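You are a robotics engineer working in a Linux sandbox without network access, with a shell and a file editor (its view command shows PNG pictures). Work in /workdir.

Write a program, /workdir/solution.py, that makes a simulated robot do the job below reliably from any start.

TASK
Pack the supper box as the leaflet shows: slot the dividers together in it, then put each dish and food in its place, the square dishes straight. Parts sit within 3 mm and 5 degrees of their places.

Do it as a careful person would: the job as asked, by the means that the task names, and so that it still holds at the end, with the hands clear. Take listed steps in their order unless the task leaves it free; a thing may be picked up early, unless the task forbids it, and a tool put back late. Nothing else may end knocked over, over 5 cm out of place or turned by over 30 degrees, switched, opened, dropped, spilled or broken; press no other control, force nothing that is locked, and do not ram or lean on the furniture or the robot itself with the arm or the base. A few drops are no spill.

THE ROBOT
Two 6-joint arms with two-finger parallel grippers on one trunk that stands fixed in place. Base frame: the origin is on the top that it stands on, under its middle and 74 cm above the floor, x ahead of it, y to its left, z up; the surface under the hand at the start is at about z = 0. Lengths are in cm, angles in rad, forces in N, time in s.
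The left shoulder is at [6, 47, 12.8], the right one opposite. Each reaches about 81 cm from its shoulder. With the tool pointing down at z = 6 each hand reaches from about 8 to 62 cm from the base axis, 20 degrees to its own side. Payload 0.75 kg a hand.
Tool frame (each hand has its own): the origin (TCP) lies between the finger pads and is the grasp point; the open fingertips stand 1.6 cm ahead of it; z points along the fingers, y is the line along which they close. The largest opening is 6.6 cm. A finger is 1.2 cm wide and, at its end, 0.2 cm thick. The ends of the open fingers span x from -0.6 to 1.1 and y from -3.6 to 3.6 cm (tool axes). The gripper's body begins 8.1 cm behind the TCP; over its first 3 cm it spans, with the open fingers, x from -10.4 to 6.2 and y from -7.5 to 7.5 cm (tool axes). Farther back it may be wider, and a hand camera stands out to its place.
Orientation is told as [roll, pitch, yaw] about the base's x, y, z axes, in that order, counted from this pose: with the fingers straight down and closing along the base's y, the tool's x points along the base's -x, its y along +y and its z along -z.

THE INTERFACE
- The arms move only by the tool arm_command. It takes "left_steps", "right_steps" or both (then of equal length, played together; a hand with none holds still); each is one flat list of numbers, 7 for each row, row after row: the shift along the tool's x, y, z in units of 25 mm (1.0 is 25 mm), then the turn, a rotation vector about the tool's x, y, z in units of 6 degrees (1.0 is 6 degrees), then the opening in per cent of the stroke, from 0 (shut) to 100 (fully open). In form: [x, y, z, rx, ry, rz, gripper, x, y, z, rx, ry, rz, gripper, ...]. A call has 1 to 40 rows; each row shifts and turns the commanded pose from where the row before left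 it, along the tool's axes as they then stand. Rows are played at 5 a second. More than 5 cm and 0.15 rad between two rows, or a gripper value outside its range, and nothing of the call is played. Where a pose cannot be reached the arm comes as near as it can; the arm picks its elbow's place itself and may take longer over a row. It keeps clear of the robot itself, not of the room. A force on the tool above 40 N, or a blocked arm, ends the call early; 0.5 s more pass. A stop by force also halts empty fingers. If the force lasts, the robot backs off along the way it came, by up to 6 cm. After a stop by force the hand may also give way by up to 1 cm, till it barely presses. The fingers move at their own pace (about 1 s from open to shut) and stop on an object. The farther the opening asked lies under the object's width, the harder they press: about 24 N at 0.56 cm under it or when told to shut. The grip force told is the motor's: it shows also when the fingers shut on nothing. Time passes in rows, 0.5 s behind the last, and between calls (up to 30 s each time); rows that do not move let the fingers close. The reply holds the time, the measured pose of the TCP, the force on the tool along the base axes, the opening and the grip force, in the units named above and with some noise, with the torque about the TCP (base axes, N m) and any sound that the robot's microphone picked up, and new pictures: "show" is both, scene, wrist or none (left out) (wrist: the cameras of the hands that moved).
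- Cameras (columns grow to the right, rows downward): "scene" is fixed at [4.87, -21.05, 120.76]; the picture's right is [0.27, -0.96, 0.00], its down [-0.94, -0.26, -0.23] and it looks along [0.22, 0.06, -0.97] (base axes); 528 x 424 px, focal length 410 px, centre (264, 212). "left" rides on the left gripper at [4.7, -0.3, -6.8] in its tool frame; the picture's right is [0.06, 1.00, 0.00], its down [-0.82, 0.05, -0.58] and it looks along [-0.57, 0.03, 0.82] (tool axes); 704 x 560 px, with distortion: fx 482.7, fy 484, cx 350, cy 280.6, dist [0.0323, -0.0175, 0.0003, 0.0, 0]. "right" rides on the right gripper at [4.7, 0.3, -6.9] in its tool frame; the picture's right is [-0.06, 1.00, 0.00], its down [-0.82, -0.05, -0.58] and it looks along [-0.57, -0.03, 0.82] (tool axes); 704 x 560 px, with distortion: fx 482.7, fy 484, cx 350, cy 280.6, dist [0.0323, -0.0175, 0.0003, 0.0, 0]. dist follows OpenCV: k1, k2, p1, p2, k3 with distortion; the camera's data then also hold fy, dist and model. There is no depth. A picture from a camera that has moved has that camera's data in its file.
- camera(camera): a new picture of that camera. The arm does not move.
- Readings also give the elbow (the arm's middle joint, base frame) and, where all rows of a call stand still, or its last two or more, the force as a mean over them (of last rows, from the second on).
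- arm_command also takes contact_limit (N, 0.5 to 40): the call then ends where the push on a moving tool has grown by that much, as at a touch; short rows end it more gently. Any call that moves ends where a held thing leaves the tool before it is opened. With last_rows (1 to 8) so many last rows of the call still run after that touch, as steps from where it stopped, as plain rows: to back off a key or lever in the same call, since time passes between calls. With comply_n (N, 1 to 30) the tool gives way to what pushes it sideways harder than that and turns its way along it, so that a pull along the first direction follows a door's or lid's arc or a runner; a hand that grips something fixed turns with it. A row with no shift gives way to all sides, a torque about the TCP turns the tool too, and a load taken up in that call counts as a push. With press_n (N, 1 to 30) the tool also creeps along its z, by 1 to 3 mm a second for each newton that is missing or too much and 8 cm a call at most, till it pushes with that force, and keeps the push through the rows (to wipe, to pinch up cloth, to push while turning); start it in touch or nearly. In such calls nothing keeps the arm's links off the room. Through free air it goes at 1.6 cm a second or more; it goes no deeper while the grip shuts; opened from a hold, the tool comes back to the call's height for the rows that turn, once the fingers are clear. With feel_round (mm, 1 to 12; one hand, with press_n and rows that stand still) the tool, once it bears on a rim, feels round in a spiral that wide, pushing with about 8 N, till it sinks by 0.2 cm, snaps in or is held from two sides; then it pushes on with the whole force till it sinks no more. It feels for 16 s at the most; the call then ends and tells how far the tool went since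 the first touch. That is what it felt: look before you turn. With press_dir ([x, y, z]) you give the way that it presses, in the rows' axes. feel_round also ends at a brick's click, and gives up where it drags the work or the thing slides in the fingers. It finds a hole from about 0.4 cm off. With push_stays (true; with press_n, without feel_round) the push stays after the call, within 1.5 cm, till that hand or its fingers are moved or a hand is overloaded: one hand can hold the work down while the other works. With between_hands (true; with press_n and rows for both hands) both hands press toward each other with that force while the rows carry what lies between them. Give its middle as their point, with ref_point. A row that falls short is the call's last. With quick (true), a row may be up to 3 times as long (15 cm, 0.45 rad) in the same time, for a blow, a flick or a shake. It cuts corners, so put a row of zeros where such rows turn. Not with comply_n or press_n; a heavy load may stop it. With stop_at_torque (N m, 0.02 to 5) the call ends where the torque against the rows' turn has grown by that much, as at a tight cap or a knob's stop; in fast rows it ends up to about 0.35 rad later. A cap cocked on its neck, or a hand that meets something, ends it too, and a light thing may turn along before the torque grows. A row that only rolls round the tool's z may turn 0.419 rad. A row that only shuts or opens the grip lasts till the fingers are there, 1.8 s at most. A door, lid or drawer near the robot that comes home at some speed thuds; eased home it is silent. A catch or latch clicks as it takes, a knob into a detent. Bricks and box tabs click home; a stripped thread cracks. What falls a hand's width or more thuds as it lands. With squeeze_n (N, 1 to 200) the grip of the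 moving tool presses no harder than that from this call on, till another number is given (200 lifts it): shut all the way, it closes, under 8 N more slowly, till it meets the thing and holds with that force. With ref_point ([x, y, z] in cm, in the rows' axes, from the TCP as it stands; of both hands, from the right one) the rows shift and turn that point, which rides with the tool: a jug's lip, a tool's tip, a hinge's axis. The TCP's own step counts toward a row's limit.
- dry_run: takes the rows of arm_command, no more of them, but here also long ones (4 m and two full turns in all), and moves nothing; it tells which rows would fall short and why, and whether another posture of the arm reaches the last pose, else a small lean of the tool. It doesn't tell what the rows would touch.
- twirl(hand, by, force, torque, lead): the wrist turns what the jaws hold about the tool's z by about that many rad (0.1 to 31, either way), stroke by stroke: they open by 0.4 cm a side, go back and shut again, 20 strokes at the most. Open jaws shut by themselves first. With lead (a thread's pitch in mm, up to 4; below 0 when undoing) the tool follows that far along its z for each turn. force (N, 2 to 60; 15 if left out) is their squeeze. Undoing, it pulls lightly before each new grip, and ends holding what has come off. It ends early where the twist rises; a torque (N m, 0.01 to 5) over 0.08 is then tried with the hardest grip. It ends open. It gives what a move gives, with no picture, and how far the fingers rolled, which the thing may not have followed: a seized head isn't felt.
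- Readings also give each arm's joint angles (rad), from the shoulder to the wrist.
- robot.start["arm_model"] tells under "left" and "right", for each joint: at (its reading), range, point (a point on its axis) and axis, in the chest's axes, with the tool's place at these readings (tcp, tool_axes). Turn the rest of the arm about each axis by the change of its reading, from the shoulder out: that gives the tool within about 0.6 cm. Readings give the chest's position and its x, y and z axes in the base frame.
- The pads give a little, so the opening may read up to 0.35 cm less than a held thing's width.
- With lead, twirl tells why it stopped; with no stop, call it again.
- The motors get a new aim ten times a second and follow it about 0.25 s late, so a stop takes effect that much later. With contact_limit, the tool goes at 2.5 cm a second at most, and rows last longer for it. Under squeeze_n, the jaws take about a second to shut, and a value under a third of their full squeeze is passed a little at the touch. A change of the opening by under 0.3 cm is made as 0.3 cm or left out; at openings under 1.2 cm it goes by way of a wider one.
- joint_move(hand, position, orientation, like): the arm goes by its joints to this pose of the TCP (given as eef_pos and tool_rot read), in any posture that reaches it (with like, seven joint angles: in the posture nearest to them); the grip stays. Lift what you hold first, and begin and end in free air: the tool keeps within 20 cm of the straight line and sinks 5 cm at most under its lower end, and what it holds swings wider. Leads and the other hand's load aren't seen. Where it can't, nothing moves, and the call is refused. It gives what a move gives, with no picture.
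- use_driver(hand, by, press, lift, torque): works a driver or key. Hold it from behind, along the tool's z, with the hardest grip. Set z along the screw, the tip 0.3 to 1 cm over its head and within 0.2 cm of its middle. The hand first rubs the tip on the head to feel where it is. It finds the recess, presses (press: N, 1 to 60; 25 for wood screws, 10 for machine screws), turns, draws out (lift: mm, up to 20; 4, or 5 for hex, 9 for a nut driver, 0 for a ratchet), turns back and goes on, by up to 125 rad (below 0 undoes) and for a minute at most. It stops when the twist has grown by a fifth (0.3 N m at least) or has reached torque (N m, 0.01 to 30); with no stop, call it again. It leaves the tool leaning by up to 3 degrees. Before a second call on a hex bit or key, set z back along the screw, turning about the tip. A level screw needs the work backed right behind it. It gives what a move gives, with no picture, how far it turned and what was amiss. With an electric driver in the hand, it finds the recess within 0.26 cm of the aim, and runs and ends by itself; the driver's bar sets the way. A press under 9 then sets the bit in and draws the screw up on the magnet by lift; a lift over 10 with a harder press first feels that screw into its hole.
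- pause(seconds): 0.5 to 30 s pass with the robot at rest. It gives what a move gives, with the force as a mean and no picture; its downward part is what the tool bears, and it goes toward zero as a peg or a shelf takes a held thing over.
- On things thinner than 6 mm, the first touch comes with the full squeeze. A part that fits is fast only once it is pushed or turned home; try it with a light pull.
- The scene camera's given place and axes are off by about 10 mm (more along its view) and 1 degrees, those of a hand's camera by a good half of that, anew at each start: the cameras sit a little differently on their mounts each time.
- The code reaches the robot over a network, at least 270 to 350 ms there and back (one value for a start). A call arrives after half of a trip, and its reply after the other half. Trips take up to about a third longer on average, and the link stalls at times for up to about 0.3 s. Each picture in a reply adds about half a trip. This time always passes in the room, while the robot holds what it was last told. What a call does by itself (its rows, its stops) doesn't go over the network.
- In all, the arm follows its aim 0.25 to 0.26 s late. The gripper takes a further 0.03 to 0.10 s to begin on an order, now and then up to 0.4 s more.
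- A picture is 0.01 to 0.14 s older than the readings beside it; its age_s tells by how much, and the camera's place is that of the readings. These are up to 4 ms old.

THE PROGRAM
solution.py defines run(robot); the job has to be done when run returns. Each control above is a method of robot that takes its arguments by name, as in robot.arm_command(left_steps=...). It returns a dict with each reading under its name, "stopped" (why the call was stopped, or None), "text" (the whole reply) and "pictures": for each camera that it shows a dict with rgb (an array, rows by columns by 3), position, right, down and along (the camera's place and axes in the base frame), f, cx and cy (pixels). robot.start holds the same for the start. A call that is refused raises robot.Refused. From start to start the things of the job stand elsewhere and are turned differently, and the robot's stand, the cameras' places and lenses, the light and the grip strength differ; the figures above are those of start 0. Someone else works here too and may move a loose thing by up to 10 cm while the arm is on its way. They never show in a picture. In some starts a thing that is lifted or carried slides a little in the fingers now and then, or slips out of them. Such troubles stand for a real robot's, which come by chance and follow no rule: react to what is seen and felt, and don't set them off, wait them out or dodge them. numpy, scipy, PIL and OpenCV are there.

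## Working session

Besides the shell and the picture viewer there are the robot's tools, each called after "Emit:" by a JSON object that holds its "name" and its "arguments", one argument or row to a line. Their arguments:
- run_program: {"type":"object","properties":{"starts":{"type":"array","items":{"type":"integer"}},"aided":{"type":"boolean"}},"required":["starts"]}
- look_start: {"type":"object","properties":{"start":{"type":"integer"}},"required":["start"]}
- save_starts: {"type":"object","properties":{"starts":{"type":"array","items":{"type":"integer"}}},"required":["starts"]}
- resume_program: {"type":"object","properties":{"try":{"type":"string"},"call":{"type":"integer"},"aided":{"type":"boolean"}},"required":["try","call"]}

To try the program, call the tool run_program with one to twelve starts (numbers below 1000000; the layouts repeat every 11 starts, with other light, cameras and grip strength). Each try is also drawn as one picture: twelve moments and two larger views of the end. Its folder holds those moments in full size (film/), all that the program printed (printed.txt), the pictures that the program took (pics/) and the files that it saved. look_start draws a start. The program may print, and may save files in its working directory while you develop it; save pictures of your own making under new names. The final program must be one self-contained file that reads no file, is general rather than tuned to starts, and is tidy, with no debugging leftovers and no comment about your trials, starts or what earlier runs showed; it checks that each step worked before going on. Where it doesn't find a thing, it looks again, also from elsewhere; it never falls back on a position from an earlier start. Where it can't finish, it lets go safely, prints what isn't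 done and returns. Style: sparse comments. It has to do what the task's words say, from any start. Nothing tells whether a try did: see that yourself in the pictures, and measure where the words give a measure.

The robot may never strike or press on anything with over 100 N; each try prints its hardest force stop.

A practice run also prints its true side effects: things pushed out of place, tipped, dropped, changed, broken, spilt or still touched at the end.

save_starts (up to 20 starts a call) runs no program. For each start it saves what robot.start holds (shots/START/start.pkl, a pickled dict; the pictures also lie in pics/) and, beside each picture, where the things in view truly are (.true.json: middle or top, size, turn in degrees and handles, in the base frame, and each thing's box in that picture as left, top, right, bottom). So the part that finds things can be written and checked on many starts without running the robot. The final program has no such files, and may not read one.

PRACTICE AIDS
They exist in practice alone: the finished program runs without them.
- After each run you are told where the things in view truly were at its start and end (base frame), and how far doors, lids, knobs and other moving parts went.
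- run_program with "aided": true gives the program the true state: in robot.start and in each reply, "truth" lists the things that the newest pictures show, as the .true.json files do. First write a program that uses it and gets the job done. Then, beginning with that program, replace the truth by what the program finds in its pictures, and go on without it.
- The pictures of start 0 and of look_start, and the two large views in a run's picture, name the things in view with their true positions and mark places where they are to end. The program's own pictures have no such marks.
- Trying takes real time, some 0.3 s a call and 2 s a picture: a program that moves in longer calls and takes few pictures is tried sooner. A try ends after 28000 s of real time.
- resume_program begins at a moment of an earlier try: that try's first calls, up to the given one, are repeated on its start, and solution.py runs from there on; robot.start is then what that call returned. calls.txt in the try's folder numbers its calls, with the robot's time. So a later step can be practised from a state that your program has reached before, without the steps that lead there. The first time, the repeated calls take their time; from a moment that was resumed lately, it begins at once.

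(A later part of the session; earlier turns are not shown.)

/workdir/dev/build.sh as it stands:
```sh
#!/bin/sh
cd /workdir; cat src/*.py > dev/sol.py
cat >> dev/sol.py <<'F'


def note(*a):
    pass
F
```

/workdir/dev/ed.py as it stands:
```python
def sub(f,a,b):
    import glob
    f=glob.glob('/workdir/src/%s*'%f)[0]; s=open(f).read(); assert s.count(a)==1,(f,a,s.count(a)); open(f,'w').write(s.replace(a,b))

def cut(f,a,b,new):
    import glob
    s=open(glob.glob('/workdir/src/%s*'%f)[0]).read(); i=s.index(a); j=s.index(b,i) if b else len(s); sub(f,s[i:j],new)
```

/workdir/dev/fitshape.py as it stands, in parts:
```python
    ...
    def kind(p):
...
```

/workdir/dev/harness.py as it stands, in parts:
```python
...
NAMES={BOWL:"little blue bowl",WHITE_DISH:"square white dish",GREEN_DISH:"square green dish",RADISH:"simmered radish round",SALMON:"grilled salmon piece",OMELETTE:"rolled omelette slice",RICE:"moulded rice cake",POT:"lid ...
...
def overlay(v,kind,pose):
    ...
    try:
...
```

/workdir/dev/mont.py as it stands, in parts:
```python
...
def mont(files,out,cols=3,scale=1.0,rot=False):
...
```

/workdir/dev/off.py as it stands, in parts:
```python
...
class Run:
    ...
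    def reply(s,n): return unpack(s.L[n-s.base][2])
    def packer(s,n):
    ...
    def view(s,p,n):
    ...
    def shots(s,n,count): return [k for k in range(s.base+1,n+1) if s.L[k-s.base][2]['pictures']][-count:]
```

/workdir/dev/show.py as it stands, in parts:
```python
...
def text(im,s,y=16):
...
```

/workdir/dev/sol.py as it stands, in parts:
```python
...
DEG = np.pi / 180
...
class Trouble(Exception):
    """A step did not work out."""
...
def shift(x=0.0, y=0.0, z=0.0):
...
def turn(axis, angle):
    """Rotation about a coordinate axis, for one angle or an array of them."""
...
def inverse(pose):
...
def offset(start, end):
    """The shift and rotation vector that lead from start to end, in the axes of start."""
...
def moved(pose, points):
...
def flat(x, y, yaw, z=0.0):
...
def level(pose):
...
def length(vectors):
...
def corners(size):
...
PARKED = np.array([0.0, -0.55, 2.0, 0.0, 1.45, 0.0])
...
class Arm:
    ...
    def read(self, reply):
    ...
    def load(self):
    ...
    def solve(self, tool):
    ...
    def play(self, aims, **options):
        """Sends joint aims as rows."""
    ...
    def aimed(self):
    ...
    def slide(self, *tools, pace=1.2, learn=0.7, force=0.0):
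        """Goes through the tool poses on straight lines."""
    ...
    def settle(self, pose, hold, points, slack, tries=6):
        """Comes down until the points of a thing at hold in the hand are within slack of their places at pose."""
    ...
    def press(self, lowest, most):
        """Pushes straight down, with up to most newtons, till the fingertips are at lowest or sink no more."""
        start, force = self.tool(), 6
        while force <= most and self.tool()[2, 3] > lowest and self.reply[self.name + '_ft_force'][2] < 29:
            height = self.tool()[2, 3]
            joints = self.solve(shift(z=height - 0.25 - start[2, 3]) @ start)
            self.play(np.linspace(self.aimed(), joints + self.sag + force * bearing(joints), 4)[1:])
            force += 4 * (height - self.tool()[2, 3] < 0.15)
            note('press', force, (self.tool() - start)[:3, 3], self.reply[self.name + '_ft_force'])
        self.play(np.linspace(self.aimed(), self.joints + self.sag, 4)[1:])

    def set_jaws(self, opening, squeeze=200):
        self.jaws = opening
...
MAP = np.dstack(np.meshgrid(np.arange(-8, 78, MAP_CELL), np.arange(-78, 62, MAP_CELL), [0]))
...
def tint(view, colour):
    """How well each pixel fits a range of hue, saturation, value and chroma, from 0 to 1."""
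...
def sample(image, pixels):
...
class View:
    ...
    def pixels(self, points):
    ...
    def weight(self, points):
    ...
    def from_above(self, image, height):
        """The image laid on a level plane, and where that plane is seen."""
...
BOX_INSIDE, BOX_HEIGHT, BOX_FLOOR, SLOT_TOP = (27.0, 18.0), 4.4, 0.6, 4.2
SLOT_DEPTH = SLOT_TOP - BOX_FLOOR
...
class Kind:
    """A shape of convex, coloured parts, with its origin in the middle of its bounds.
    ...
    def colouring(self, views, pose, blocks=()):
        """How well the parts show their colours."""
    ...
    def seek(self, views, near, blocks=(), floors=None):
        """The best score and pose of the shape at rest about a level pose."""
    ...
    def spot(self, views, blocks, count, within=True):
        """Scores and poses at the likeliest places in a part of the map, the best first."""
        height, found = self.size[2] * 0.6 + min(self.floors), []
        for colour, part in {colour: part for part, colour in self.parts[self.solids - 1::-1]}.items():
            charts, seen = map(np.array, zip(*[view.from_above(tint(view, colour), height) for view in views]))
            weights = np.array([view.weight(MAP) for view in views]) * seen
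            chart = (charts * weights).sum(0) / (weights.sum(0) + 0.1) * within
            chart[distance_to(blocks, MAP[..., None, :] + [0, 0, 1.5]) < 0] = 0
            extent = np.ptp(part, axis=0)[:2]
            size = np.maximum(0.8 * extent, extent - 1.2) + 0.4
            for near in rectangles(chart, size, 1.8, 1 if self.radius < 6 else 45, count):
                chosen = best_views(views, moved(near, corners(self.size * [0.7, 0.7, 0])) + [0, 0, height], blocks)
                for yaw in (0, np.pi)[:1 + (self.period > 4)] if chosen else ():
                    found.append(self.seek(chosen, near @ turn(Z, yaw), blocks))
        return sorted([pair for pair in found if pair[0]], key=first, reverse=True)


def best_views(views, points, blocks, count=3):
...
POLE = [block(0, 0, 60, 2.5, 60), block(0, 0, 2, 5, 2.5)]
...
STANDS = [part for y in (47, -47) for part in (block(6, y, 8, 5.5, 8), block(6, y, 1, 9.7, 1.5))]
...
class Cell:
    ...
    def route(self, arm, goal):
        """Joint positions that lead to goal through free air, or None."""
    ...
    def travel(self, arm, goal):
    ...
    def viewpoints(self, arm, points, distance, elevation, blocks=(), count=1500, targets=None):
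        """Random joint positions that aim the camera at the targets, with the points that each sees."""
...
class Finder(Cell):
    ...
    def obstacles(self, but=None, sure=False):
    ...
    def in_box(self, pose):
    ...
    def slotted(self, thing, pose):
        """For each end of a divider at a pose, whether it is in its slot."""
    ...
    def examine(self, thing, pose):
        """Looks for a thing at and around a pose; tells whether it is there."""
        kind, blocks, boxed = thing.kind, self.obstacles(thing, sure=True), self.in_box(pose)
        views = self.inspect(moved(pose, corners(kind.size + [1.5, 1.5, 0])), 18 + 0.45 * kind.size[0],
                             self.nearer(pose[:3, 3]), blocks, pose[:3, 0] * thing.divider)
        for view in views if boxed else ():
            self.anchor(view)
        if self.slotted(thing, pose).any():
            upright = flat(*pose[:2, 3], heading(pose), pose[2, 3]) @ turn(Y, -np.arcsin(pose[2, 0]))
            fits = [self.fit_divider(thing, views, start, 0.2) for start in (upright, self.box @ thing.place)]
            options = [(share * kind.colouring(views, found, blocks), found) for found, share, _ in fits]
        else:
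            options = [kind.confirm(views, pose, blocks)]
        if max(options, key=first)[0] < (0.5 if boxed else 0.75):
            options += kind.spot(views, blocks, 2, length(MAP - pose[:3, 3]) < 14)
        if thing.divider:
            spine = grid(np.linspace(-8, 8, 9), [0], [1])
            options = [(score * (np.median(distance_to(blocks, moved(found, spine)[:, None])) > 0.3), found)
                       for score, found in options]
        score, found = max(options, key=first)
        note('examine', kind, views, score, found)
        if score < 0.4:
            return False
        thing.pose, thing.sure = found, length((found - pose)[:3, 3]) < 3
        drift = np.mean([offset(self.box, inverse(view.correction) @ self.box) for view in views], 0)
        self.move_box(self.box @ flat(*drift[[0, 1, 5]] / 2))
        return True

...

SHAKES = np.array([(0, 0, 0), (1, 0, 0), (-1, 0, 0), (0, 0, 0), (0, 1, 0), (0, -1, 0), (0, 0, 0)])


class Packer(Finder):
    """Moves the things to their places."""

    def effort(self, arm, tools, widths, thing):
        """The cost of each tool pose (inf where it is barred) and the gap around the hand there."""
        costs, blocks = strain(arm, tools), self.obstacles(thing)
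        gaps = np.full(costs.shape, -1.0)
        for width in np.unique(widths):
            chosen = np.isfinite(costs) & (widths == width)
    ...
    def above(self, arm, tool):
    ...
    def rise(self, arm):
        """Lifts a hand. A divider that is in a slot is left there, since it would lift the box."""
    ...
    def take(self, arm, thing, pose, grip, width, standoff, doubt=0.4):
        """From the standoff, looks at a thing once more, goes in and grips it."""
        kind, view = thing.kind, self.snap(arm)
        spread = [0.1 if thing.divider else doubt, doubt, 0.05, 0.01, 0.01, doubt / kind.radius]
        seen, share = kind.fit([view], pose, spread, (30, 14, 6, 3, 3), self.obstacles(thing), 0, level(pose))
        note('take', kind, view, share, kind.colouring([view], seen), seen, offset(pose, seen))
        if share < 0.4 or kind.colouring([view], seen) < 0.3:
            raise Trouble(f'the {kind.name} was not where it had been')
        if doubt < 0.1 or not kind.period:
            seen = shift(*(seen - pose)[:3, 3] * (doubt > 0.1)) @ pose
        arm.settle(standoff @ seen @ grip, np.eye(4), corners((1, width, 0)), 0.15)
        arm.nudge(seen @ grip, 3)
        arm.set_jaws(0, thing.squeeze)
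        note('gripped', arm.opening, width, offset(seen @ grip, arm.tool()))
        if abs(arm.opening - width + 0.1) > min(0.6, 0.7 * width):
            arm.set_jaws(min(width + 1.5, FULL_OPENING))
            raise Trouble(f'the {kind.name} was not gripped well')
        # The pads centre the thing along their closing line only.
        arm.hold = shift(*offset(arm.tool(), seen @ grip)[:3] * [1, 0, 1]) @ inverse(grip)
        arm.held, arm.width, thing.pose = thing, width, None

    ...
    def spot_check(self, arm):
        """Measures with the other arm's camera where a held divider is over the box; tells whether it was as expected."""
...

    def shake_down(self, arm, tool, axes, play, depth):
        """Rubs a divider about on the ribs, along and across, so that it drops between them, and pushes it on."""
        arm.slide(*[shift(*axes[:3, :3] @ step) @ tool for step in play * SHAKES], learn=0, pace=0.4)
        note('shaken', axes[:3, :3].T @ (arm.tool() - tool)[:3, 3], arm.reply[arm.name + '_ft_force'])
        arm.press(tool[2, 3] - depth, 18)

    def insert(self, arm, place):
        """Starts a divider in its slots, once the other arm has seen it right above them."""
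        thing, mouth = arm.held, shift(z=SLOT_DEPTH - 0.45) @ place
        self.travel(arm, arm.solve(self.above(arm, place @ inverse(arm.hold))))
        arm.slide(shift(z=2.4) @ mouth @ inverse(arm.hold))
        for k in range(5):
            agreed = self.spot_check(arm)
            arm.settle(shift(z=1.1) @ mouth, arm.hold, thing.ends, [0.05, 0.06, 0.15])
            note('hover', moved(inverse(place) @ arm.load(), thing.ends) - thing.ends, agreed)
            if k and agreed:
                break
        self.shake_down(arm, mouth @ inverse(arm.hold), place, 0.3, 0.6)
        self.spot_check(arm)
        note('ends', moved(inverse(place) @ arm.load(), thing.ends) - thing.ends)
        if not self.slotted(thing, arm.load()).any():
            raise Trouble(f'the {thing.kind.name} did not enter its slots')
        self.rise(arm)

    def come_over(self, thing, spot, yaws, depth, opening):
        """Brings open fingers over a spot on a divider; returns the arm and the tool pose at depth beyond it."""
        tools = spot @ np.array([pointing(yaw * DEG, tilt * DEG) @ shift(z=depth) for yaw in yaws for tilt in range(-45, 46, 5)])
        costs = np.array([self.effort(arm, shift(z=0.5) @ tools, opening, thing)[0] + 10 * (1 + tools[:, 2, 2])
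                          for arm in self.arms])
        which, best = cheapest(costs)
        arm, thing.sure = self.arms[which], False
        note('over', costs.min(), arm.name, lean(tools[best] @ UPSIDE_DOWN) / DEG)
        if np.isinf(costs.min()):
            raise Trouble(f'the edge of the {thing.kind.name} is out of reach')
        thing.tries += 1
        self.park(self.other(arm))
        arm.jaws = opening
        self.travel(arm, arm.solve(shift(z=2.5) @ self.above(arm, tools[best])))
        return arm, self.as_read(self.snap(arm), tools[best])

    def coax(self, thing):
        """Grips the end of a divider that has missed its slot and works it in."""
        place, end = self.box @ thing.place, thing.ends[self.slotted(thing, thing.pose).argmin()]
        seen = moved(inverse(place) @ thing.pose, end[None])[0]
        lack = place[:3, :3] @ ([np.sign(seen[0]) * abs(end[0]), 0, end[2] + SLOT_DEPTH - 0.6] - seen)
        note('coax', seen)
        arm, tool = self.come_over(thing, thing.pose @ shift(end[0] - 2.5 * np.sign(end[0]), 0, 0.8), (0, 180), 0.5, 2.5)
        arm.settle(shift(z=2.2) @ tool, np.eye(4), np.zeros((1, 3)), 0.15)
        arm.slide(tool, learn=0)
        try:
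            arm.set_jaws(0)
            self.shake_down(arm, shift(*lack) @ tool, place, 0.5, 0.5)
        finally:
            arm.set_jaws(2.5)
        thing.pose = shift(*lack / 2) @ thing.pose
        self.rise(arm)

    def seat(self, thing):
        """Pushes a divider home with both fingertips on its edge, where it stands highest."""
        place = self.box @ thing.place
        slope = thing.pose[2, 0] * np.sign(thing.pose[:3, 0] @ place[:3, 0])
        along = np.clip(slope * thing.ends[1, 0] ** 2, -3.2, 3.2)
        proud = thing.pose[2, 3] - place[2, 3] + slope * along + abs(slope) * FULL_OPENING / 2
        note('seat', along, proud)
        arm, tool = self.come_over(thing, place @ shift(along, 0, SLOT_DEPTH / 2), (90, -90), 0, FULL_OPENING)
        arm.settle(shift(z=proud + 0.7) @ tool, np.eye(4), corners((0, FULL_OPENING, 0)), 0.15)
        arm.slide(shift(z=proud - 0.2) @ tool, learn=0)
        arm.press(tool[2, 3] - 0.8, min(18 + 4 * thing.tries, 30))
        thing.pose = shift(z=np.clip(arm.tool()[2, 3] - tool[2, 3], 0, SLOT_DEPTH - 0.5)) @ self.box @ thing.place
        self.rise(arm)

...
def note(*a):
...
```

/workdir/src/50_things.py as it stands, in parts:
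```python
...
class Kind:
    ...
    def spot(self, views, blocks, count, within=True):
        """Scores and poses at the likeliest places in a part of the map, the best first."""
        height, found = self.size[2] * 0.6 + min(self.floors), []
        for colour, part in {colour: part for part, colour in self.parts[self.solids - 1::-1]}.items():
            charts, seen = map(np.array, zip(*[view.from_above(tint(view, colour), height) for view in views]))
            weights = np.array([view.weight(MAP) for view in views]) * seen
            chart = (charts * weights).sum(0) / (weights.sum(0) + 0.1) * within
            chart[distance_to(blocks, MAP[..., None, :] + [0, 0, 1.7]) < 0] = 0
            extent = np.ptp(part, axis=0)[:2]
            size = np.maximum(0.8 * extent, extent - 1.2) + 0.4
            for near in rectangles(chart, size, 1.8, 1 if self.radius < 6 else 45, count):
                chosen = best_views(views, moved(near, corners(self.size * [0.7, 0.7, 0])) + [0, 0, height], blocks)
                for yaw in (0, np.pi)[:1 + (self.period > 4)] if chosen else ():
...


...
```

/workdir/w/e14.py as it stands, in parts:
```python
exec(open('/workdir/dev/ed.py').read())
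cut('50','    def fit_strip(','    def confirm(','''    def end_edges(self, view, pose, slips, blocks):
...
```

```bash
cd /workdir; awk '$1>=316 && $1<=450' runs/025_start35/log.txt | grep -v " press \| settle \| anchor " | cut -c1-160 | head -24; echo;  awk '$1>=85 && $1<=122' runs/025_start43/log.txt | grep -v " press \| settle \| anchor " | cut -c1-160 | head -24; grep -B3 -A1 PRINT runs/025_start41/log.txt | head -8 | cut -c1-160
```

```text
316 t782 r933 examine short divider 0.84 <22.03 -14.06 4.55 y86.9 t0.3> TRUE d[-0.08 -0.06 0.05] y0.1 t0
316 t782 r933 step short divider
316 t782 r933 miss short divider [-0.05 -0.04 2.15] [-0.07 0.29 -0.11] 1
316 t782 r933 seat -0.41 2.17
316 t782 r933 over 0.02 right 0.00
333 t811 r964 step short divider
337 t822 r973 examine short divider 0.95 <21.97 -14.53 2.41 y87.2 t0.2> TRUE d[ 0.35 -0.03 -0.01] y0.1 t1
337 t822 r973 step short divider
337 t822 r973 miss short divider [-0.38 -0.06 0.01] [-0.07 -0.15 -0.11] 2
337 t822 r973 step short divider
342 t836 r989 examine short divider 0.15 <39.09 17.97 2.20 y-108.5 t1.2> TRUE d[-0.3 3.97 0.2 ] y-0.0 t0
351 t860 r1010 examine short divider 0.04 <24.91 -6.61 -0.15 y-2.5 t107.9> TRUE d[-2.58 -7.78 2.55] y89.9 t1
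365 t904 r1086 examine short divider 0.00 <12.53 -13.30 2.45 y87.5 t5.6> TRUE d[-0.55 -9.5 -0.05] y0.0 t1
369 t916 r1093 examine short divider 0.00 <21.98 -14.30 2.38 y87.3 t0.8> TRUE d[ 0.03 -0.02 0.02] y0.1 t1
391 t986 r1139 examine short divider 0.00 <21.92 -14.25 1.92 y87.3 t0.2> TRUE d[-0.02 -0.07 0.48] y0.1 t1
395 t996 r1145 examine short divider 0.00 <12.51 -14.14 1.81 y87.7 t0.2> TRUE d[ 0.26 -9.48 0.59] y-0.2 t1
399 t1003 r1150 examine short divider 0.00 <40.28 -14.86 2.41 y87.4 t0.4> TRUE d[-0.23 18.29 -0.01] y0.0 t1
399 t1003 r1150 PRINT Packing the short divider: the short divider was not found.
399 t1003 r1150 step short divider
413 t1048 r1179 examine short divider 0.00 <21.97 -11.79 1.83 y87.3 t0.1> TRUE d[-2.48 -0.14 0.57] y0.1 t1
417 t1055 r1185 examine short divider 0.00 <31.58 -14.56 1.80 y-2.5 t0.3> TRUE d[-9.59 -0.13 0.6 ] y90.0 t1
439 t1126 r1231 examine short divider -0.00 <12.72 -12.92 1.80 y87.4 t0.0> TRUE d[-0.93 -9.33 0.6 ] y0.1 t1
443 t1136 r1237 examine short divider 0.00 <22.07 -14.48 2.10 y87.3 t1.4> TRUE d[0.2 0.08 0.3 ] y0.1 t1
447 t1146 r1243 examine short divider 0.00 <32.09 -5.29 2.40 y-2.6 t1.4> TRUE d[-9.67 -9.44 -0. ] y-89.9 t1

88 t248 r331 examine soy pot 0.62 <38.01 -45.79 3.69 y41.6 t0.2> TRUE d[-0.11 0.13 0.01] y0.0 t0
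92 t259 r340 examine rice cake 0.88 <30.20 -49.97 3.19 y19.3 t0.2> TRUE d[-0.15 0.12 -0.09] y0.0 t0
92 t259 r340 step long divider
97 t278 r353 examine long divider 0.97 <43.72 16.40 2.43 y-105.0 t0.4> TRUE d[-0.06 0.25 -0.03] y-0.4 t0
97 t278 r353 step long divider
97 t278 r353 miss long divider [-6.75 32.58 0.03] [ 0.36 -0.18 -72.56] 0
97 t278 r353 choose long divider 2.93 5.08 left 40.00 [ 0.45 -0. -0.04] 0.60 1.37
100 t283 r358 take long divider 0.59 0.00 <43.08 16.57 2.46 y-105.0 t0.4> [ 0. -0.66 0.03 0. 0. -0. ] TRUE d[-0.06 0.92 -0.06] y-0.4 t0
100 t283 r358 PRINT Packing the long divider: the long divider was not where it had been.
101 t285 r360 step long divider
105 t291 r365 examine long divider 0.98 <43.73 16.42 2.40 y-104.9 t0.1> TRUE d[-0.03 0.25 -0. ] y-0.5 t0
105 t291 r365 step long divider
105 t291 r365 miss long divider [-6.75 32.61 0. ] [ -0.05 -0.1 -72.54] 0
105 t291 r365 choose long divider 3.12 5.48 left 40.00 [ 0.45 -0. -0.04] 0.60 1.33
108 t296 r369 take long divider 0.25 1.00 <43.34 16.53 2.40 y-109.0 t0.1> [-0. -0.4 0. 0. 0. -0.07] TRUE d[-0.08 0.65 -0. ] y3.6 t0
108 t296 r369 PRINT Packing the long divider: the long divider was not where it had been.
109 t298 r370 step long divider
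113 t307 r378 examine long divider 0.84 <43.75 16.40 2.43 y-105.0 t1.5> TRUE d[-0.05 0.22 -0.03] y-0.4 t0
113 t307 r378 step long divider
113 t307 r378 miss long divider [-6.73 32.6 0.03] [ 1.37 -0.82 -72.55] 0
113 t307 r378 choose long divider 3.03 4.91 left 40.00 [ 0.45 -0. -0.04] 0.60 1.36
116 t315 r385 take long divider 0.94 1.00 <43.78 16.40 2.40 y-105.0 t1.5> [ 0. 0.03 -0.03 -0. -0. -0. ] TRUE d[-0.05 0.2 0. ] y-0.4 t0
120 t322 r390 gripped 0.50 0.60 [-0.12 0.08 0. 0. -0. -0. ]
121 t325 r393 step long divider
55 t137 r129 calibrated <23.35 7.18 0.00 y173.5 t0.0> 20 0.41
55 t137 r141 leaflet <66.63 7.12 13.30 y-89.9 t0.0> 0.82
55 t137 r155 rack <46.90 29.52 2.48 y-88.9 t0.8> 0.87
56 t174 r275 PRINT Taking stock: no camera can look there.
60 t182 r281 examine white dish 0.76 <16.17 30.55 1.10 y34.0 t0.4> TRUE d[-0.36 0.07 -0.2 ] y0.6 t0
```

```bash
cd /workdir; grep -E " rack | examine (short|long)" runs/025_start35/log.txt | head -6 | cut -c1-150; python3 -c "
import cv2,numpy as np
a=[cv2.imread('runs/025_start35/ov/214_examine.jpg'),cv2.imread('runs/025_start35/ov/342_examine.jpg'),np.hstack([cv2.imread('runs/025_start43/ov/%d_take.jpg'%n) for n in (100,108)])]
cv2.imwrite('w/v1.jpg',cv2.resize(np.vstack(a),None,fx=.7,fy=.7,interpolation=cv2.INTER_AREA))"
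```

```text
58 t158 r157 rack <43.34 16.82 2.47 y-108.3 t1.3> 0.98
100 t290 r383 examine long divider 0.97 <47.54 15.47 2.52 y-108.3 t0.5> TRUE d[ 0.11 0.23 -0.12] y-0.6 t0
185 t490 r618 examine long divider 0.94 <26.57 -14.22 4.92 y177.1 t0.3> TRUE d[-0.01 0.02 0.08] y0.0 t1
209 t531 r662 examine long divider 0.93 <26.64 -14.19 2.31 y-3.0 t0.1> TRUE d[-0.05 -0.05 0.09] y-0.0 t1
214 t546 r675 examine short divider 0.99 <38.86 18.32 2.48 y71.8 t0.3> TRUE d[ 0.03 -0.33 -0.08] y-0.8 t0
218 t554 r683 examine short divider 1.00 <38.94 18.35 2.51 y71.8 t0.2> TRUE d[-0.02 -0.26 -0.11] y-0.8 t0
```

View /workdir/w/v1.jpg

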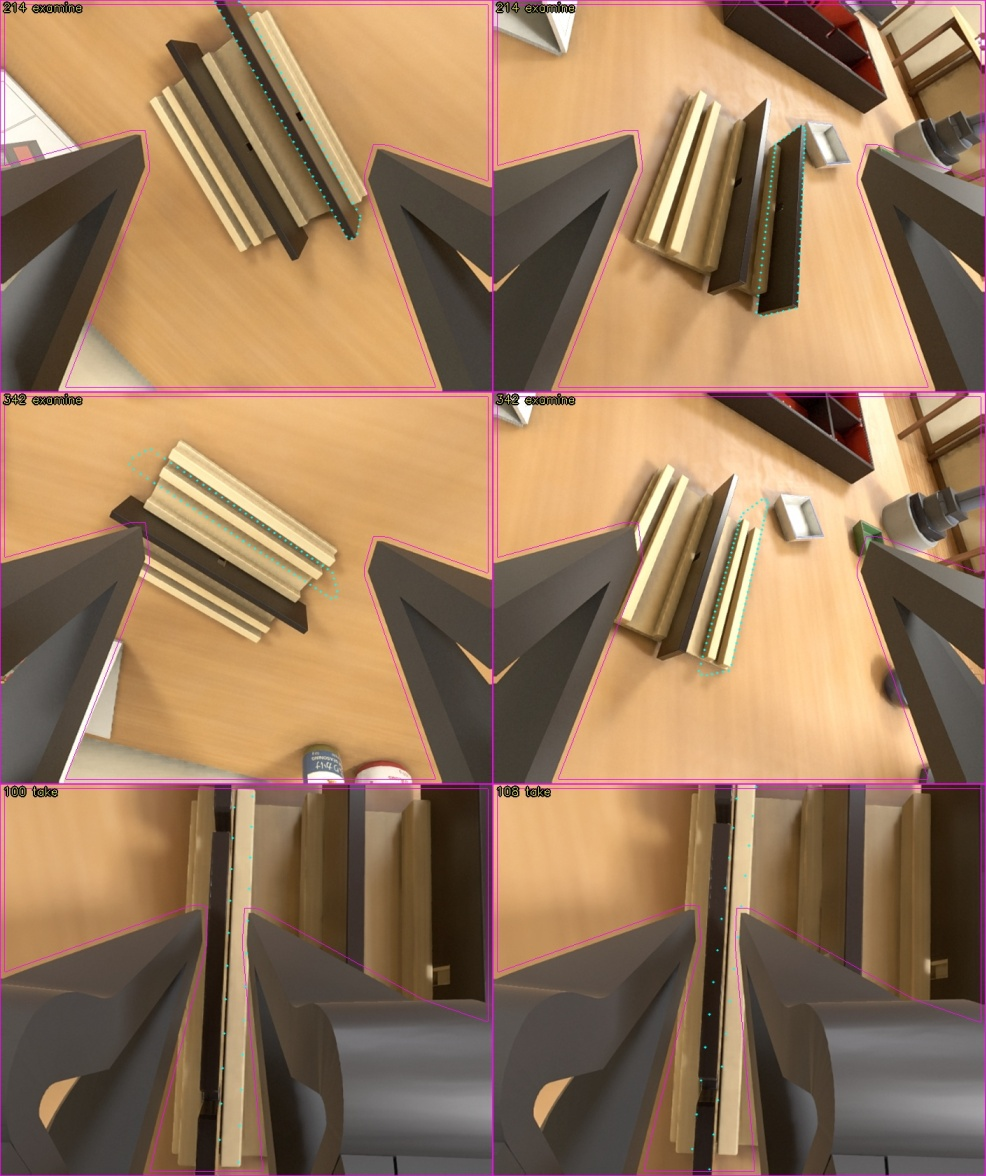

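```bash
cd /workdir; cat > w/t9.py <<'E'
exec(open('/workdir/dev/off.py').read())
np.set_printoptions(precision=2,suppress=True,linewidth=200)
def tints(self, view, pixels, parts):
    fit = np.zeros(pixels.shape[:2], np.float32)
    for k in np.unique(parts):
        fit[parts == k] = sample(tint(view, self.parts[k][1]), pixels[parts == k])
    return np.maximum(fit, W * sample(tint(view, self.sheen), pixels)) if self.sheen else fit
old=Kind.tints
for name in sys.argv[1:]:
    R=Run(name); lines=open(R.dir+'/log.txt').read().split('\n')
    for i,l in enumerate(lines):
        w=l.split()
        if len(w)>5 and w[3]=='take' and w[5]=='divider':
            n=int(w[0]); p=R.packer(n)
            if any(a.held for a in p.arms): continue
            th=[t for t in p.things if not t.done][0]
            if p.in_box(th.pose): continue
            v=R.view(p,n); out=''
            for W in (None,.5):
                Kind.tints=tints if W else old
                r=[]
                for d in (-.4,0,.4):
                    pose=th.pose@shift(0,d,0)
                    seen,share=th.kind.fit([v],pose,[.1,.4,.05,.01,.01,.4/th.kind.radius],(30,14,6,3,3),p.obstacles(th),0,level(pose))
                    r.append((offset(th.pose,seen)[1],share,th.kind.colouring([v],seen)))
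                r=np.array(r); out+=' | %s sh %.2f col %.2f'%(r[:,0],r[:,1].min(),r[:,2].min())
                if W is None: bad=np.ptp(r[:,0])>.15 or r[:,1:].min()<.6
            if bad or np.ptp(r[:,0])>.15 or r[:,1:].min()<.6: print(name,n,w[4],out,flush=True)
E
(python3 w/t9.py 025_start3{3,4,5,6,7,8,9} 025_start4{0,1,2,3} & python3 w/t9.py 022_start2{2,3,4,5,6,7,8,9} 022_start3{0,1,2}; wait) 2>&1 | tail -30
```

```text
025_start34 216 short  | [-0.11 -0.11 -0.06] sh 0.43 col 1.00 | [-0.11 -0.11 -0.09] sh 0.34 col 1.00
022_start24 102 long  | [-0.33  0.25  0.25] sh 0.45 col 1.00 | [-0.33  0.25  0.25] sh 0.45 col 1.00
025_start35 233 short  | [-0.19  0.01  0.21] sh 0.10 col 1.00 | [-0.2   0.    0.21] sh 0.05 col 1.00
025_start36 101 long  | [0.02 0.02 0.02] sh 0.55 col 1.00 | [0.02 0.02 0.02] sh 0.55 col 1.00
025_start37 101 long  | [-0.07 -0.07 -0.07] sh 0.40 col 1.00 | [-0.07 -0.07 -0.06] sh 0.40 col 1.00
025_start37 172 short  | [-0.02 -0.02 -0.02] sh 0.57 col 1.00 | [-0.02 -0.02 -0.02] sh 0.57 col 1.00
025_start39 291 short  | [-0.54  0.03  0.03] sh 0.31 col 1.00 | [-0.54  0.03  0.03] sh 0.31 col 1.00
022_start29 253 short  | [0.03 0.03 0.03] sh 1.00 col 1.00 | [-0.06  0.03  0.03] sh 0.52 col 1.00
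025_start41 179 short  | [-0.55  0.03  0.03] sh 0.26 col 1.00 | [-0.55  0.03  0.03] sh 0.23 col 1.00
025_start41 248 short  | [-0.56  0.01  0.01] sh 0.28 col 1.00 | [-0.56  0.01  0.01] sh 0.28 col 1.00
025_start42 170 short  | [-0.11 -0.01 -0.01] sh 0.53 col 1.00 | [-0.11 -0.01 -0.  ] sh 0.51 col 1.00
022_start31 165 short  | [0.05 0.05 0.05] sh 1.00 col 1.00 | [-0.04  0.05  0.05] sh 0.52 col 1.00
025_start43 100 long  | [ 0.03 -0.66  0.03] sh 0.59 col 0.00 | [-0.33 -0.68  0.03] sh 0.28 col 0.00
025_start43 108 long  | [-0.  -0.4  0. ] sh 0.25 col 1.00 | [-0.   -0.41  0.  ] sh 0.25 col 1.00
025_start43 116 long  | [-0.73  0.03  0.03] sh 0.40 col 0.04 | [-0.73  0.03  0.03] sh 0.40 col 0.02
```

```bash
cd /workdir; cat > w/e15.py <<'E'
exec(open('/workdir/dev/ed.py').read())
sub('50','MAP[..., None, :] + [0, 0, 1.5]','MAP[..., None, :] + [0, 0, 1.7]')
sub('70','kind, blocks, boxed = thing.kind, self.obstacles(thing, sure=True), self.in_box(pose)','kind, blocks, boxed = thing.kind, self.obstacles(thing, sure=not thing.divider), self.in_box(pose)')
sub('80','''        seen, share = kind.fit([view], pose, spread, (30, 14, 6, 3, 3), self.obstacles(thing), 0, level(pose))
''','''        fits = [kind.fit([view], pose @ shift(y=across), spread, (30, 14, 6, 3, 3), self.obstacles(thing), 0, level(pose))
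                for across in ((0, 0.4, -0.4) if thing.divider else (0,))]
        seen, share = max(fits, key=lambda fit: fit[1] * kind.colouring([view], fit[0]))
''')
cut('80','    def shake_down(','    def come_over(','''    def insert(self, arm, place):
        """Starts a divider in its slots, once the other arm has seen it right above them."""
        thing, outward = arm.held, np.sign((place - arm.shoulder)[:2, 3] @ place[:2, 0])
        hover, *entry = [place @ shift(outward * along, across, SLOT_DEPTH + height) @ turn(Y, outward * dip / thing.ends[1, 0])
                         for along, across, height, dip in ENTRY]
        self.travel(arm, arm.solve(self.above(arm, hover @ inverse(arm.hold))))
        arm.slide(shift(z=1.2) @ hover @ inverse(arm.hold))
        for k in range(6):
            agreed = self.spot_check(arm)
            arm.settle(hover, arm.hold, thing.ends, [0.07, 0.06, 0.1])
            note('hover', moved(inverse(hover) @ arm.load(), thing.ends) - thing.ends, agreed)
            if k and agreed:
                break
        arm.slide(*entry @ inverse(arm.hold), learn=0, pace=0.25)
        note('shaken', outward, offset(entry[-1], arm.load())[:3], arm.reply[arm.name + '_ft_force'])
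        arm.press((entry[-1] @ inverse(arm.hold))[2, 3] - 0.4, 14)
        self.spot_check(arm)
        note('ends', moved(inverse(place) @ arm.load(), thing.ends) - thing.ends)
        if not self.slotted(thing, arm.load()).any():
            raise Trouble(f'the {thing.kind.name} did not enter its slots')
        self.rise(arm)

''')
cut('80','SHAKES = ','class Packer','''# A divider's way into its slots, as along, across, height over the ribs and dip of the leading end:
# that end finds the wall, then the other comes down, and both are rubbed across till they drop between the ribs.
ENTRY = [(-0.3, 0, 0.9, 0.35), (-0.3, 0, 0.2, 0.35), (0.15, 0, 0.05, 0.3), (0.25, 0, -0.3, 0), (0.25, 0.35, -0.35, 0),
         (0.25, -0.35, -0.4, 0), (0.25, 0.35, -0.45, 0), (0.25, -0.35, -0.5, 0), (0.25, 0, -0.5, 0)]


''')
cut('80','    def coax(','    def seat(','''    def coax(self, thing):
        """Grips the end of a divider that has missed its slot and drags it in; the push on it holds the box."""
        end = thing.ends[self.slotted(thing, thing.pose).argmin()]
        axes = level(thing.pose)[:3, :3] * np.sign(end[0])
        note('coax', moved(inverse(self.box @ thing.place) @ thing.pose, end[None])[0])
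        arm, tool = self.come_over(thing, thing.pose @ shift(end[0] - 2.5 * np.sign(end[0]), 0, 0.8), (0, 180), 0.5, 2.5)
        arm.settle(shift(z=2.2) @ tool, np.eye(4), np.zeros((1, 3)), 0.15)
        arm.slide(tool, learn=0)
        try:
            arm.set_jaws(0)
            arm.rub([axes @ (-0.3 * k, 0.12 * k * (-1) ** k, 0) for k in range(1, 9)], 12)
        finally:
            arm.set_jaws(2.5)
        self.rise(arm)

''')
sub('20','''        self.play(np.linspace(self.aimed(), self.joints + self.sag, 4)[1:])

''','''        self.relax()

    def rub(self, steps, force):
        """Goes through level shifts while pushing down, till the fingertips sink or meet too much force."""
        start = self.tool()
        for step in steps:
            self.slide(shift(*step) @ start, pace=0.3, learn=0, force=force)
            note('rub', (self.tool() - start)[:3, 3], self.reply[self.name + '_ft_force'])
            if self.tool()[2, 3] < start[2, 3] - 0.6 or length(self.reply[self.name + '_ft_force']) > 30:
                break
        self.relax()

    def relax(self):
        self.play(np.linspace(self.aimed(), self.joints + self.sag, 4)[1:])

''')
E
python3 w/e15.py; sh dev/build.sh
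cat > w/t10.py <<'E'
exec(open('/workdir/dev/off.py').read())
R=Run(sys.argv[1]); p=R.packer(R.cks[0])
pos=eval(sys.argv[2]); pts=moved(shift(*pos),corners([7,7,1.8]))
for arm in p.arms:
    for a in p.arms: a.joints=PARKED
    for el,far in ((60,8),(35,22)):
        j,c,seen=p.viewpoints(arm,pts,(20.5,20.5+far),(el,90),p.obstacles(p.things[3],True)+p.furniture)
        ok=seen.mean(1)>.4; t=time.time()
        room=p.room(arm,j[ok]) if ok.any() else np.zeros(0)
        print(arm.name,el,len(j),ok.sum(),(room>.5).sum(),[p.route(arm,q) is not None for q in j[ok][room>.5][:6]],'%.1f'%(time.time()-t))
for n in (55,56): print(n,R.L[n][0],{k:v for k,v in R.L[n][1].items() if 'steps' not in k},R.L[n][2]['left_joint angles'],R.L[n][2]['right_joint angles'])
p=R.packer(56)
for a in p.arms: print(a.name,a.joints,p.room(a,a.joints),p.route(a,PARKED))
E
python3 w/t10.py 025_start41 23.5,40.2,1
```

```text
left 60 1158 1158 1158 [True, True, True, True, True, True] 0.3
left 35 814 814 788 [True, True, True, True, True, True] 0.1
right 60 0 0 0 [] 0.0
right 35 16 16 10 [True, True, True, True, True, True] 0.0
55 arm_command {'show': 'wrist'} [2.531, -0.374, 0.0, 2.101, -1.042, 1.438, -2.707] [-0.023, -0.546, 0.0, 2.005, 0.024, 1.449, -0.014]
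56 arm_command {} [-0.014, -0.56, 0.0, 2.007, 0.012, 1.449, -0.014] [-0.023, -0.546, 0.0, 2.005, 0.024, 1.449, -0.014]
left [ 0.02 -0.56  2.01 -0.01  1.45  0.01] 5.621748901333195 [array([ 0.  , -0.55,  2.  ,  0.  ,  1.45,  0.  ])]
right [-0.02 -0.55  2.01  0.03  1.45 -0.01] 5.687714237874022 [array([ 0.  , -0.55,  2.  ,  0.  ,  1.45,  0.  ])]
```

```bash
cd /workdir; cat > w/t11.py <<'E'
exec(open('/workdir/dev/off.py').read())
for name in sorted(glob.glob('/workdir/runs/02[25]_start*')):
    R=Run(os.path.basename(name)); p=R.packer(R.cks[0])
    lines=[l for l in open(name+'/log.txt') if int(l.split()[0])<=R.cks[0] and (' examine ' in l or 'PRINT' in l)]
    T={}
    for r in R.L[:R.cks[0]+1]:
        for t in r[2].get('truth') or []: T[t['name']]=t
    s=''
    for t in p.things[3:]:
        tr=T.get(harness.NAMES[t.kind])
        if t.pose is None or not t.sure or length(t.pose[:3,3]-tr['centre'])>1.2: s+=' | %s %s sure=%s true %s'%(t.kind.name,None if t.pose is None else np.round(t.pose[:3,3],1),t.sure,tr['centre'])
    sc=[(float(l.split('<')[0].split()[-1]),l.split()[4]) for l in lines if ' examine ' in l]
    print(name[-11:],len(lines),'t',lines[-1].split()[1:3],[x for x in sc if x[0]<.6],s)
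E
python3 w/t11.py
```

```text
022_start22 11 t ['t332', 'r425'] [(0.37, 'rice'), (0.28, 'rice')] 
022_start23 12 t ['t337', 'r427'] [(0.58, 'green'), (0.13, 'soy'), (0.24, 'soy'), (0.17, 'soy')]  | soy pot [ 34.1 -21.3   3.7] sure=False true [33.3, -21.4, 3.7]
022_start24 9 t ['t258', 'r318'] [] 
022_start25 9 t ['t278', 'r343'] [] 
022_start26 10 t ['t322', 'r406'] [(0.01, 'soy')] 
022_start27 9 t ['t256', 'r326'] [] 
022_start28 9 t ['t271', 'r326'] [] 
022_start29 9 t ['t261', 'r311'] [(0.49, 'green')] 
022_start30 15 t ['t436', 'r524'] [(0.11, 'soy'), (0.16, 'soy'), (0.17, 'soy'), (0.11, 'soy'), (0.13, 'soy'), (0.11, 'soy')]  | soy pot None sure=False true [38.7, -28.6, 3.7]
022_start31 9 t ['t257', 'r345'] [] 
022_start32 9 t ['t250', 'r326'] [(0.57, 'soy')] 
025_start33 9 t ['t281', 'r392'] [(0.54, 'soy')] 
025_start34 10 t ['t314', 'r374'] [(0.56, 'green'), (0.07, 'soy'), (0.48, 'soy')] 
025_start35 9 t ['t275', 'r370'] [] 
025_start36 9 t ['t260', 'r361'] [] 
025_start37 9 t ['t254', 'r337'] [] 
025_start38 11 t ['t248', 'r344'] [] 
025_start39 9 t ['t264', 'r350'] [(0.55, 'green')]  | bean sweet [ 56.4 -33.8   1.7] sure=False true [56.7, -34.0, 1.6]
025_start40 12 t ['t349', 'r440'] [(0.07, 'white'), (0.32, 'white'), (0.3, 'white')]  | blue bowl [ 41.  -17.    1.3] sure=False true [41.3, -17.2, 1.3]
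025_start41 9 t ['t253', 'r338'] []  | green dish [ 77.2 -73.8   2.1] sure=False true [23.5, 40.2, 0.9]
025_start42 9 t ['t260', 'r350'] [] 
025_start43 9 t ['t259', 'r340'] [] 
```

```bash
cd /workdir; grep -h "examine soy" runs/022_start30/log.txt runs/022_start23/log.txt runs/025_start34/log.txt runs/025_start33/log.txt | cut -c1-140 | head -14; grep -h "examine rice" runs/022_start22/log.txt | cut -c1-140;  grep -h "examine white" runs/025_start40/log.txt | cut -c1-140
```

```text
90 t254 r325 examine soy pot 0.11 <48.59 -77.10 1.88 y178.6 t90.2> TRUE d[ 10.53 -48.38 1.82] y0.0 t0
108 t314 r388 examine soy pot 0.16 <33.71 -6.31 1.87 y86.7 t90.1> TRUE d[-21.81 -6.78 1.83] y0.0 t0
112 t328 r404 examine soy pot 0.17 <25.94 -68.56 3.09 y89.6 t89.6> TRUE d[ 40.16 -13.03 0.61] y0.0 t0
134 t399 r482 examine soy pot 0.11 <-8.29 -75.50 1.87 y-88.2 t90.0>
138 t410 r494 examine soy pot 0.13 <6.57 -67.97 3.67 y-23.2 t0.4>
142 t424 r511 examine soy pot 0.11 <54.70 -74.57 1.79 y0.5 t89.8>
89 t246 r320 examine soy pot 0.13 <48.34 -78.01 1.86 y-3.0 t89.9> TRUE d[-17.33 55.86 1.84] y0.0 t0
97 t271 r350 examine soy pot 0.24 <42.68 -72.12 1.84 y0.1 t89.8> TRUE d[-8.64 50.82 1.86] y0.0 t0
111 t315 r399 examine soy pot 0.17 <31.19 -30.58 3.11 y-120.4 t90.6> TRUE d[-9.41 -2.28 0.59] y0.0 t0
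115 t327 r416 examine soy pot 0.66 <34.10 -21.31 3.66 y-2.7 t0.2> TRUE d[-0.12 -0.01 0.04] y0.0 t0
89 t246 r311 examine soy pot 0.07 <58.22 -77.77 1.95 y89.9 t89.9> TRUE d[56.4 24.65 1.75] y0.0 t0
107 t303 r365 examine soy pot 0.48 <33.93 -21.37 3.67 y-41.1 t0.3> TRUE d[-0.23 -0.13 0.03] y0.0 t0
90 t269 r382 examine soy pot 0.54 <35.11 -44.90 3.64 y2.4 t0.3> TRUE d[0.01 0.01 0.06] y0.0 t0
94 t260 r345 examine rice cake 0.37 <57.80 -23.05 2.68 y89.8 t90.4> TRUE d[-34.97 37.31 -0.78] y0.0 t0
102 t287 r376 examine rice cake 0.28 <57.56 -19.57 3.90 y93.4 t89.3> TRUE d[-36.06 39.38 -2. ] y0.0 t0
116 t332 r425 examine rice cake 0.93 <20.52 -57.95 1.99 y0.5 t0.4> TRUE d[-0.14 0.06 -0.09] y0.0 t0
64 t195 r307 examine white dish 0.07 <-8.40 -62.66 0.84 y12.4 t179.6> TRUE d[91.3 62.45 0.06] y7.0 t0
72 t220 r328 examine white dish 0.32 <14.60 -51.49 4.01 y-135.1 t89.1> TRUE d[-86.39 -11.91 -3.11] y-25.5 t0
86 t259 r363 examine white dish 0.30 <60.96 -1.46 1.02 y0.9 t179.6> TRUE d[ 6.72 19.29 -0.12] y18.5 t0
91 t274 r376 examine white dish 0.97 <67.45 17.84 0.76 y19.2 t0.6> TRUE d[-0.05 0.12 0.14] y0.2 t0
```

```bash
cd /workdir; cat >> dev/off.py <<'E'
def stock_views(R):
    n=int([l for l in open(R.dir+'/log.txt') if ' calibrated ' in l][-1].split()[0]); p=R.packer(R.cks[0])
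    V=[R.view(p,k) for k in R.shots(n,99)]
    T={}
    for r in R.L[:n+1]:
        for t in r[2].get('truth') or []: T[t['name']]=t
    return p,V,T
E
cat > w/t12.py <<'E'
exec(open('/workdir/dev/off.py').read())
ims=[]
for a in sys.argv[1:]:
    name,kind=a.split(':'); kind=eval(kind); p,views,T=stock_views(Run(name)); tr=T[harness.NAMES[kind]]['centre']
    height=kind.size[2]*.6
    for colour,part in {colour: part for part, colour in kind.parts[kind.solids - 1::-1]}.items():
        charts, seen = map(np.array, zip(*[view.from_above(tint(view, colour), height) for view in views]))
        weights = np.array([view.weight(MAP) for view in views]) * seen
        chart = (charts * weights).sum(0) / (weights.sum(0) + 0.1)
        im=cv2.resize(np.repeat(np.uint8(chart*255)[...,None],3,2),None,fx=1.5,fy=1.5); cv2.circle(im,(int((tr[0]+8)*3),int((tr[1]+78)*3)),14,(255,0,0),1); ims.append(im)
    rgb=np.array([view.from_above(view.rgb[...,c],height)[0] for view in views for c in range(3)]).reshape(len(views),3,*seen.shape[1:])
    im=np.uint8(np.moveaxis((rgb*weights[:,None]**3).sum(0)/((weights**3).sum(0)+1e-9),0,-1)); ims.append(cv2.resize(im,None,fx=1.5,fy=1.5))
mont(ims,'/workdir/w/v1.jpg',6)
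E
python3 w/t12.py 022_start30:POT 025_start34:POT 022_start22:RICE 025_start41:GREEN_DISH
```

```text
(no output)
```

View /workdir/w/v1.jpg

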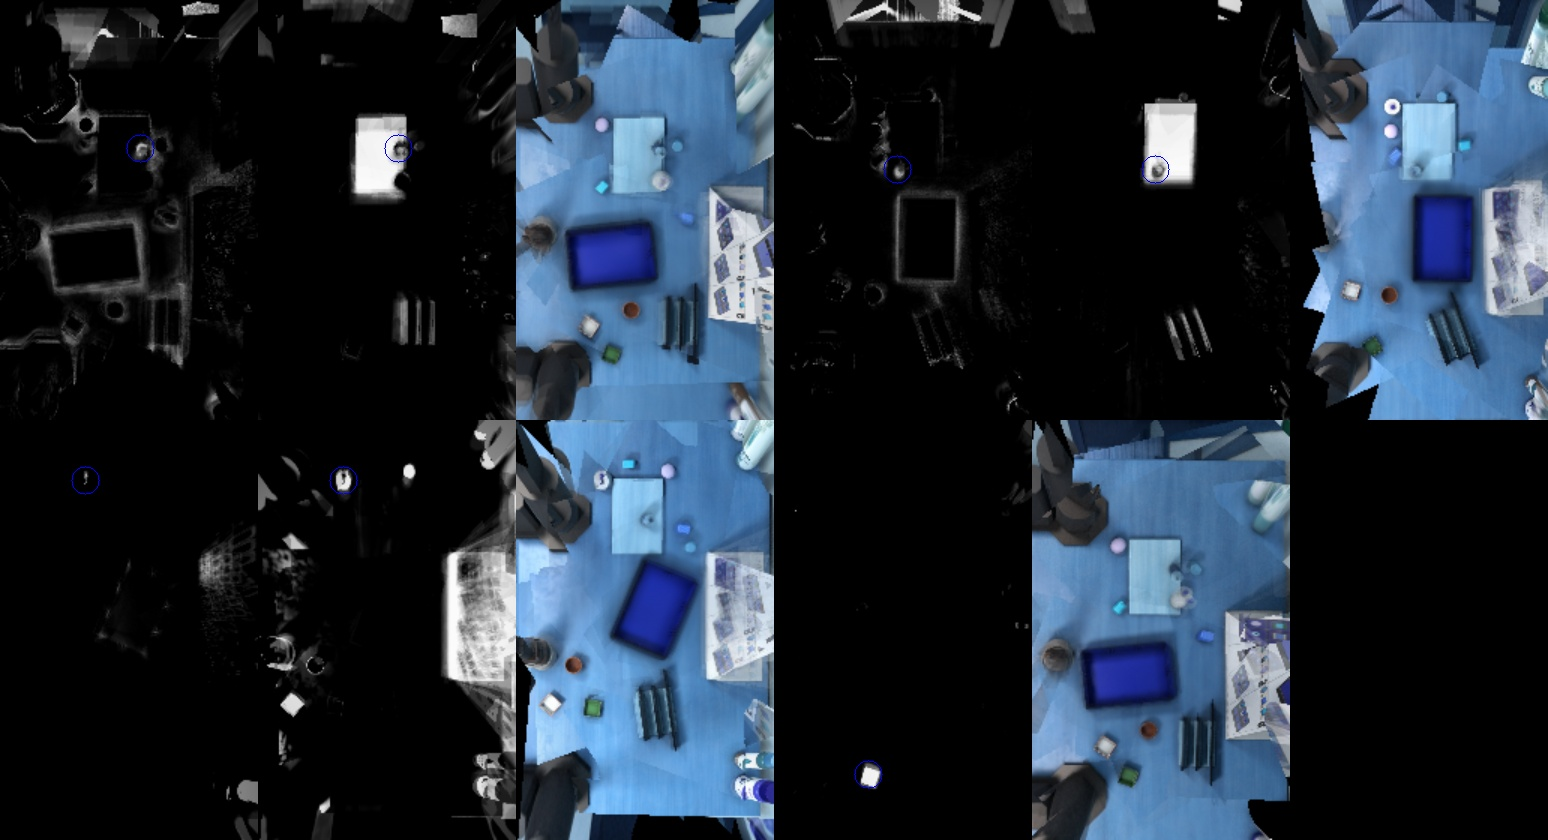

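```bash
cd /workdir; cat > w/t13.py <<'E'
exec(open('/workdir/dev/off.py').read())
np.set_printoptions(precision=2,suppress=True,linewidth=200)
ims=[]
for a in sys.argv[1:]:
    name,kind=a.split(':'); kind=eval(kind); p,views,T=stock_views(Run(name)); t=T[harness.NAMES[kind]]; tr=t['centre']
    taken=[(p.box,np.array([14.4,9.9,BOX_HEIGHT]))]+p.furniture[:2]+POLE+STANDS
    print(a,tr,[(round(s,2),list(np.round(q[:3,3],1))) for s,q in kind.spot(views,taken,4)[:3]].__repr__().replace('np.float64','').replace('np.float32',''))
    near=flat(*tr[:2],0); ch=best_views(views,moved(near,corners(kind.size*[.7,.7,0]))+[0,0,kind.size[2]*.6],taken)
    s,q=kind.seek(ch,near,taken); print('  seek at truth',s,q is not None and q[:3,3],[v.n for v in ch])
    q=flat(*tr[:2],t['yaw']*DEG,tr[2]) if q is None else q
    for v in ch:
        im=harness.overlay(v,kind,q); c=np.clip(v.pixels(q[None,:3,3])[0].astype(int),80,[624,480]); ims.append(show.text(cv2.resize(im[c[1]-80:c[1]+80,c[0]-80:c[0]+80],None,fx=1.5,fy=1.5),a[9:]))
mont(ims,'/workdir/w/v1.jpg',6)
E
python3 w/t13.py 022_start30:POT 025_start34:POT 022_start22:RICE 025_start41:GREEN_DISH 025_start40:WHITE_DISH 022_start26:POT
```

```text
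022_start30:POT [38.7, -28.6, 3.7] [((0.16), [(25.9), (-66.6), (1.9)]), ((0.14), [(39.4), (-36.7), (2.0)]), ((0.13), [(57.3), (-75.8), (3.1)])]
  seek at truth 0.5535186243992226 [ 39.01 -28.55   3.68] [15, 11, 5]
025_start34:POT [33.3, -21.4, 3.7] [((0.17), [(52.1), (-74.0), (1.9)]), ((0.16), [(22.4), (-72.6), (1.9)]), ((0.14), [(58.2), (-73.5), (3.1)])]
  seek at truth 0.5619624053414155 [ 33.83 -21.37   3.7 ] [20, 16, 10]
022_start22:RICE [20.5, -58.0, 1.9] [((0.75), [(20.5), (-58.0), (2.0)]), ((0.75), [(20.5), (-58.0), (2.0)]), ((0.41), [(67.6), (43.7), (2.7)])]
  seek at truth 0.7505264547917078 [ 20.49 -57.98   1.97] [31, 44, 13]
025_start41:GREEN_DISH [23.5, 40.2, 0.9] [((0.62), [(23.6), (39.8), (1.6)]), ((0.6), [(77.2), (-73.8), (2.1)]), ((0.35), [(23.6), (40.4), (0.9)])]
  seek at truth 0.5980545359749533 [23.64 39.85  1.65] [3, 53, 26]
025_start40:WHITE_DISH [67.9, 17.5, 0.9] [((0.48), [(67.4), (17.6), (2.0)]), ((0.22), [(25.2), (-52.8), (4.0)]), ((0.19), [(72.5), (49.5), (0.9)])]
  seek at truth 0.46799999999999997 [67.62 17.24  0.91] [7]
022_start26:POT [44.9, -36.1, 2.5] [((0.94), [(6.1), (-79.7), (1.9)]), ((0.83), [(44.5), (-36.1), (2.4)]), ((0.8), [(44.5), (-36.1), (2.4)])]
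  seek at truth 0.8008500657656776 [ 44.51 -36.15   2.4 ] [12, 14, 30]
```

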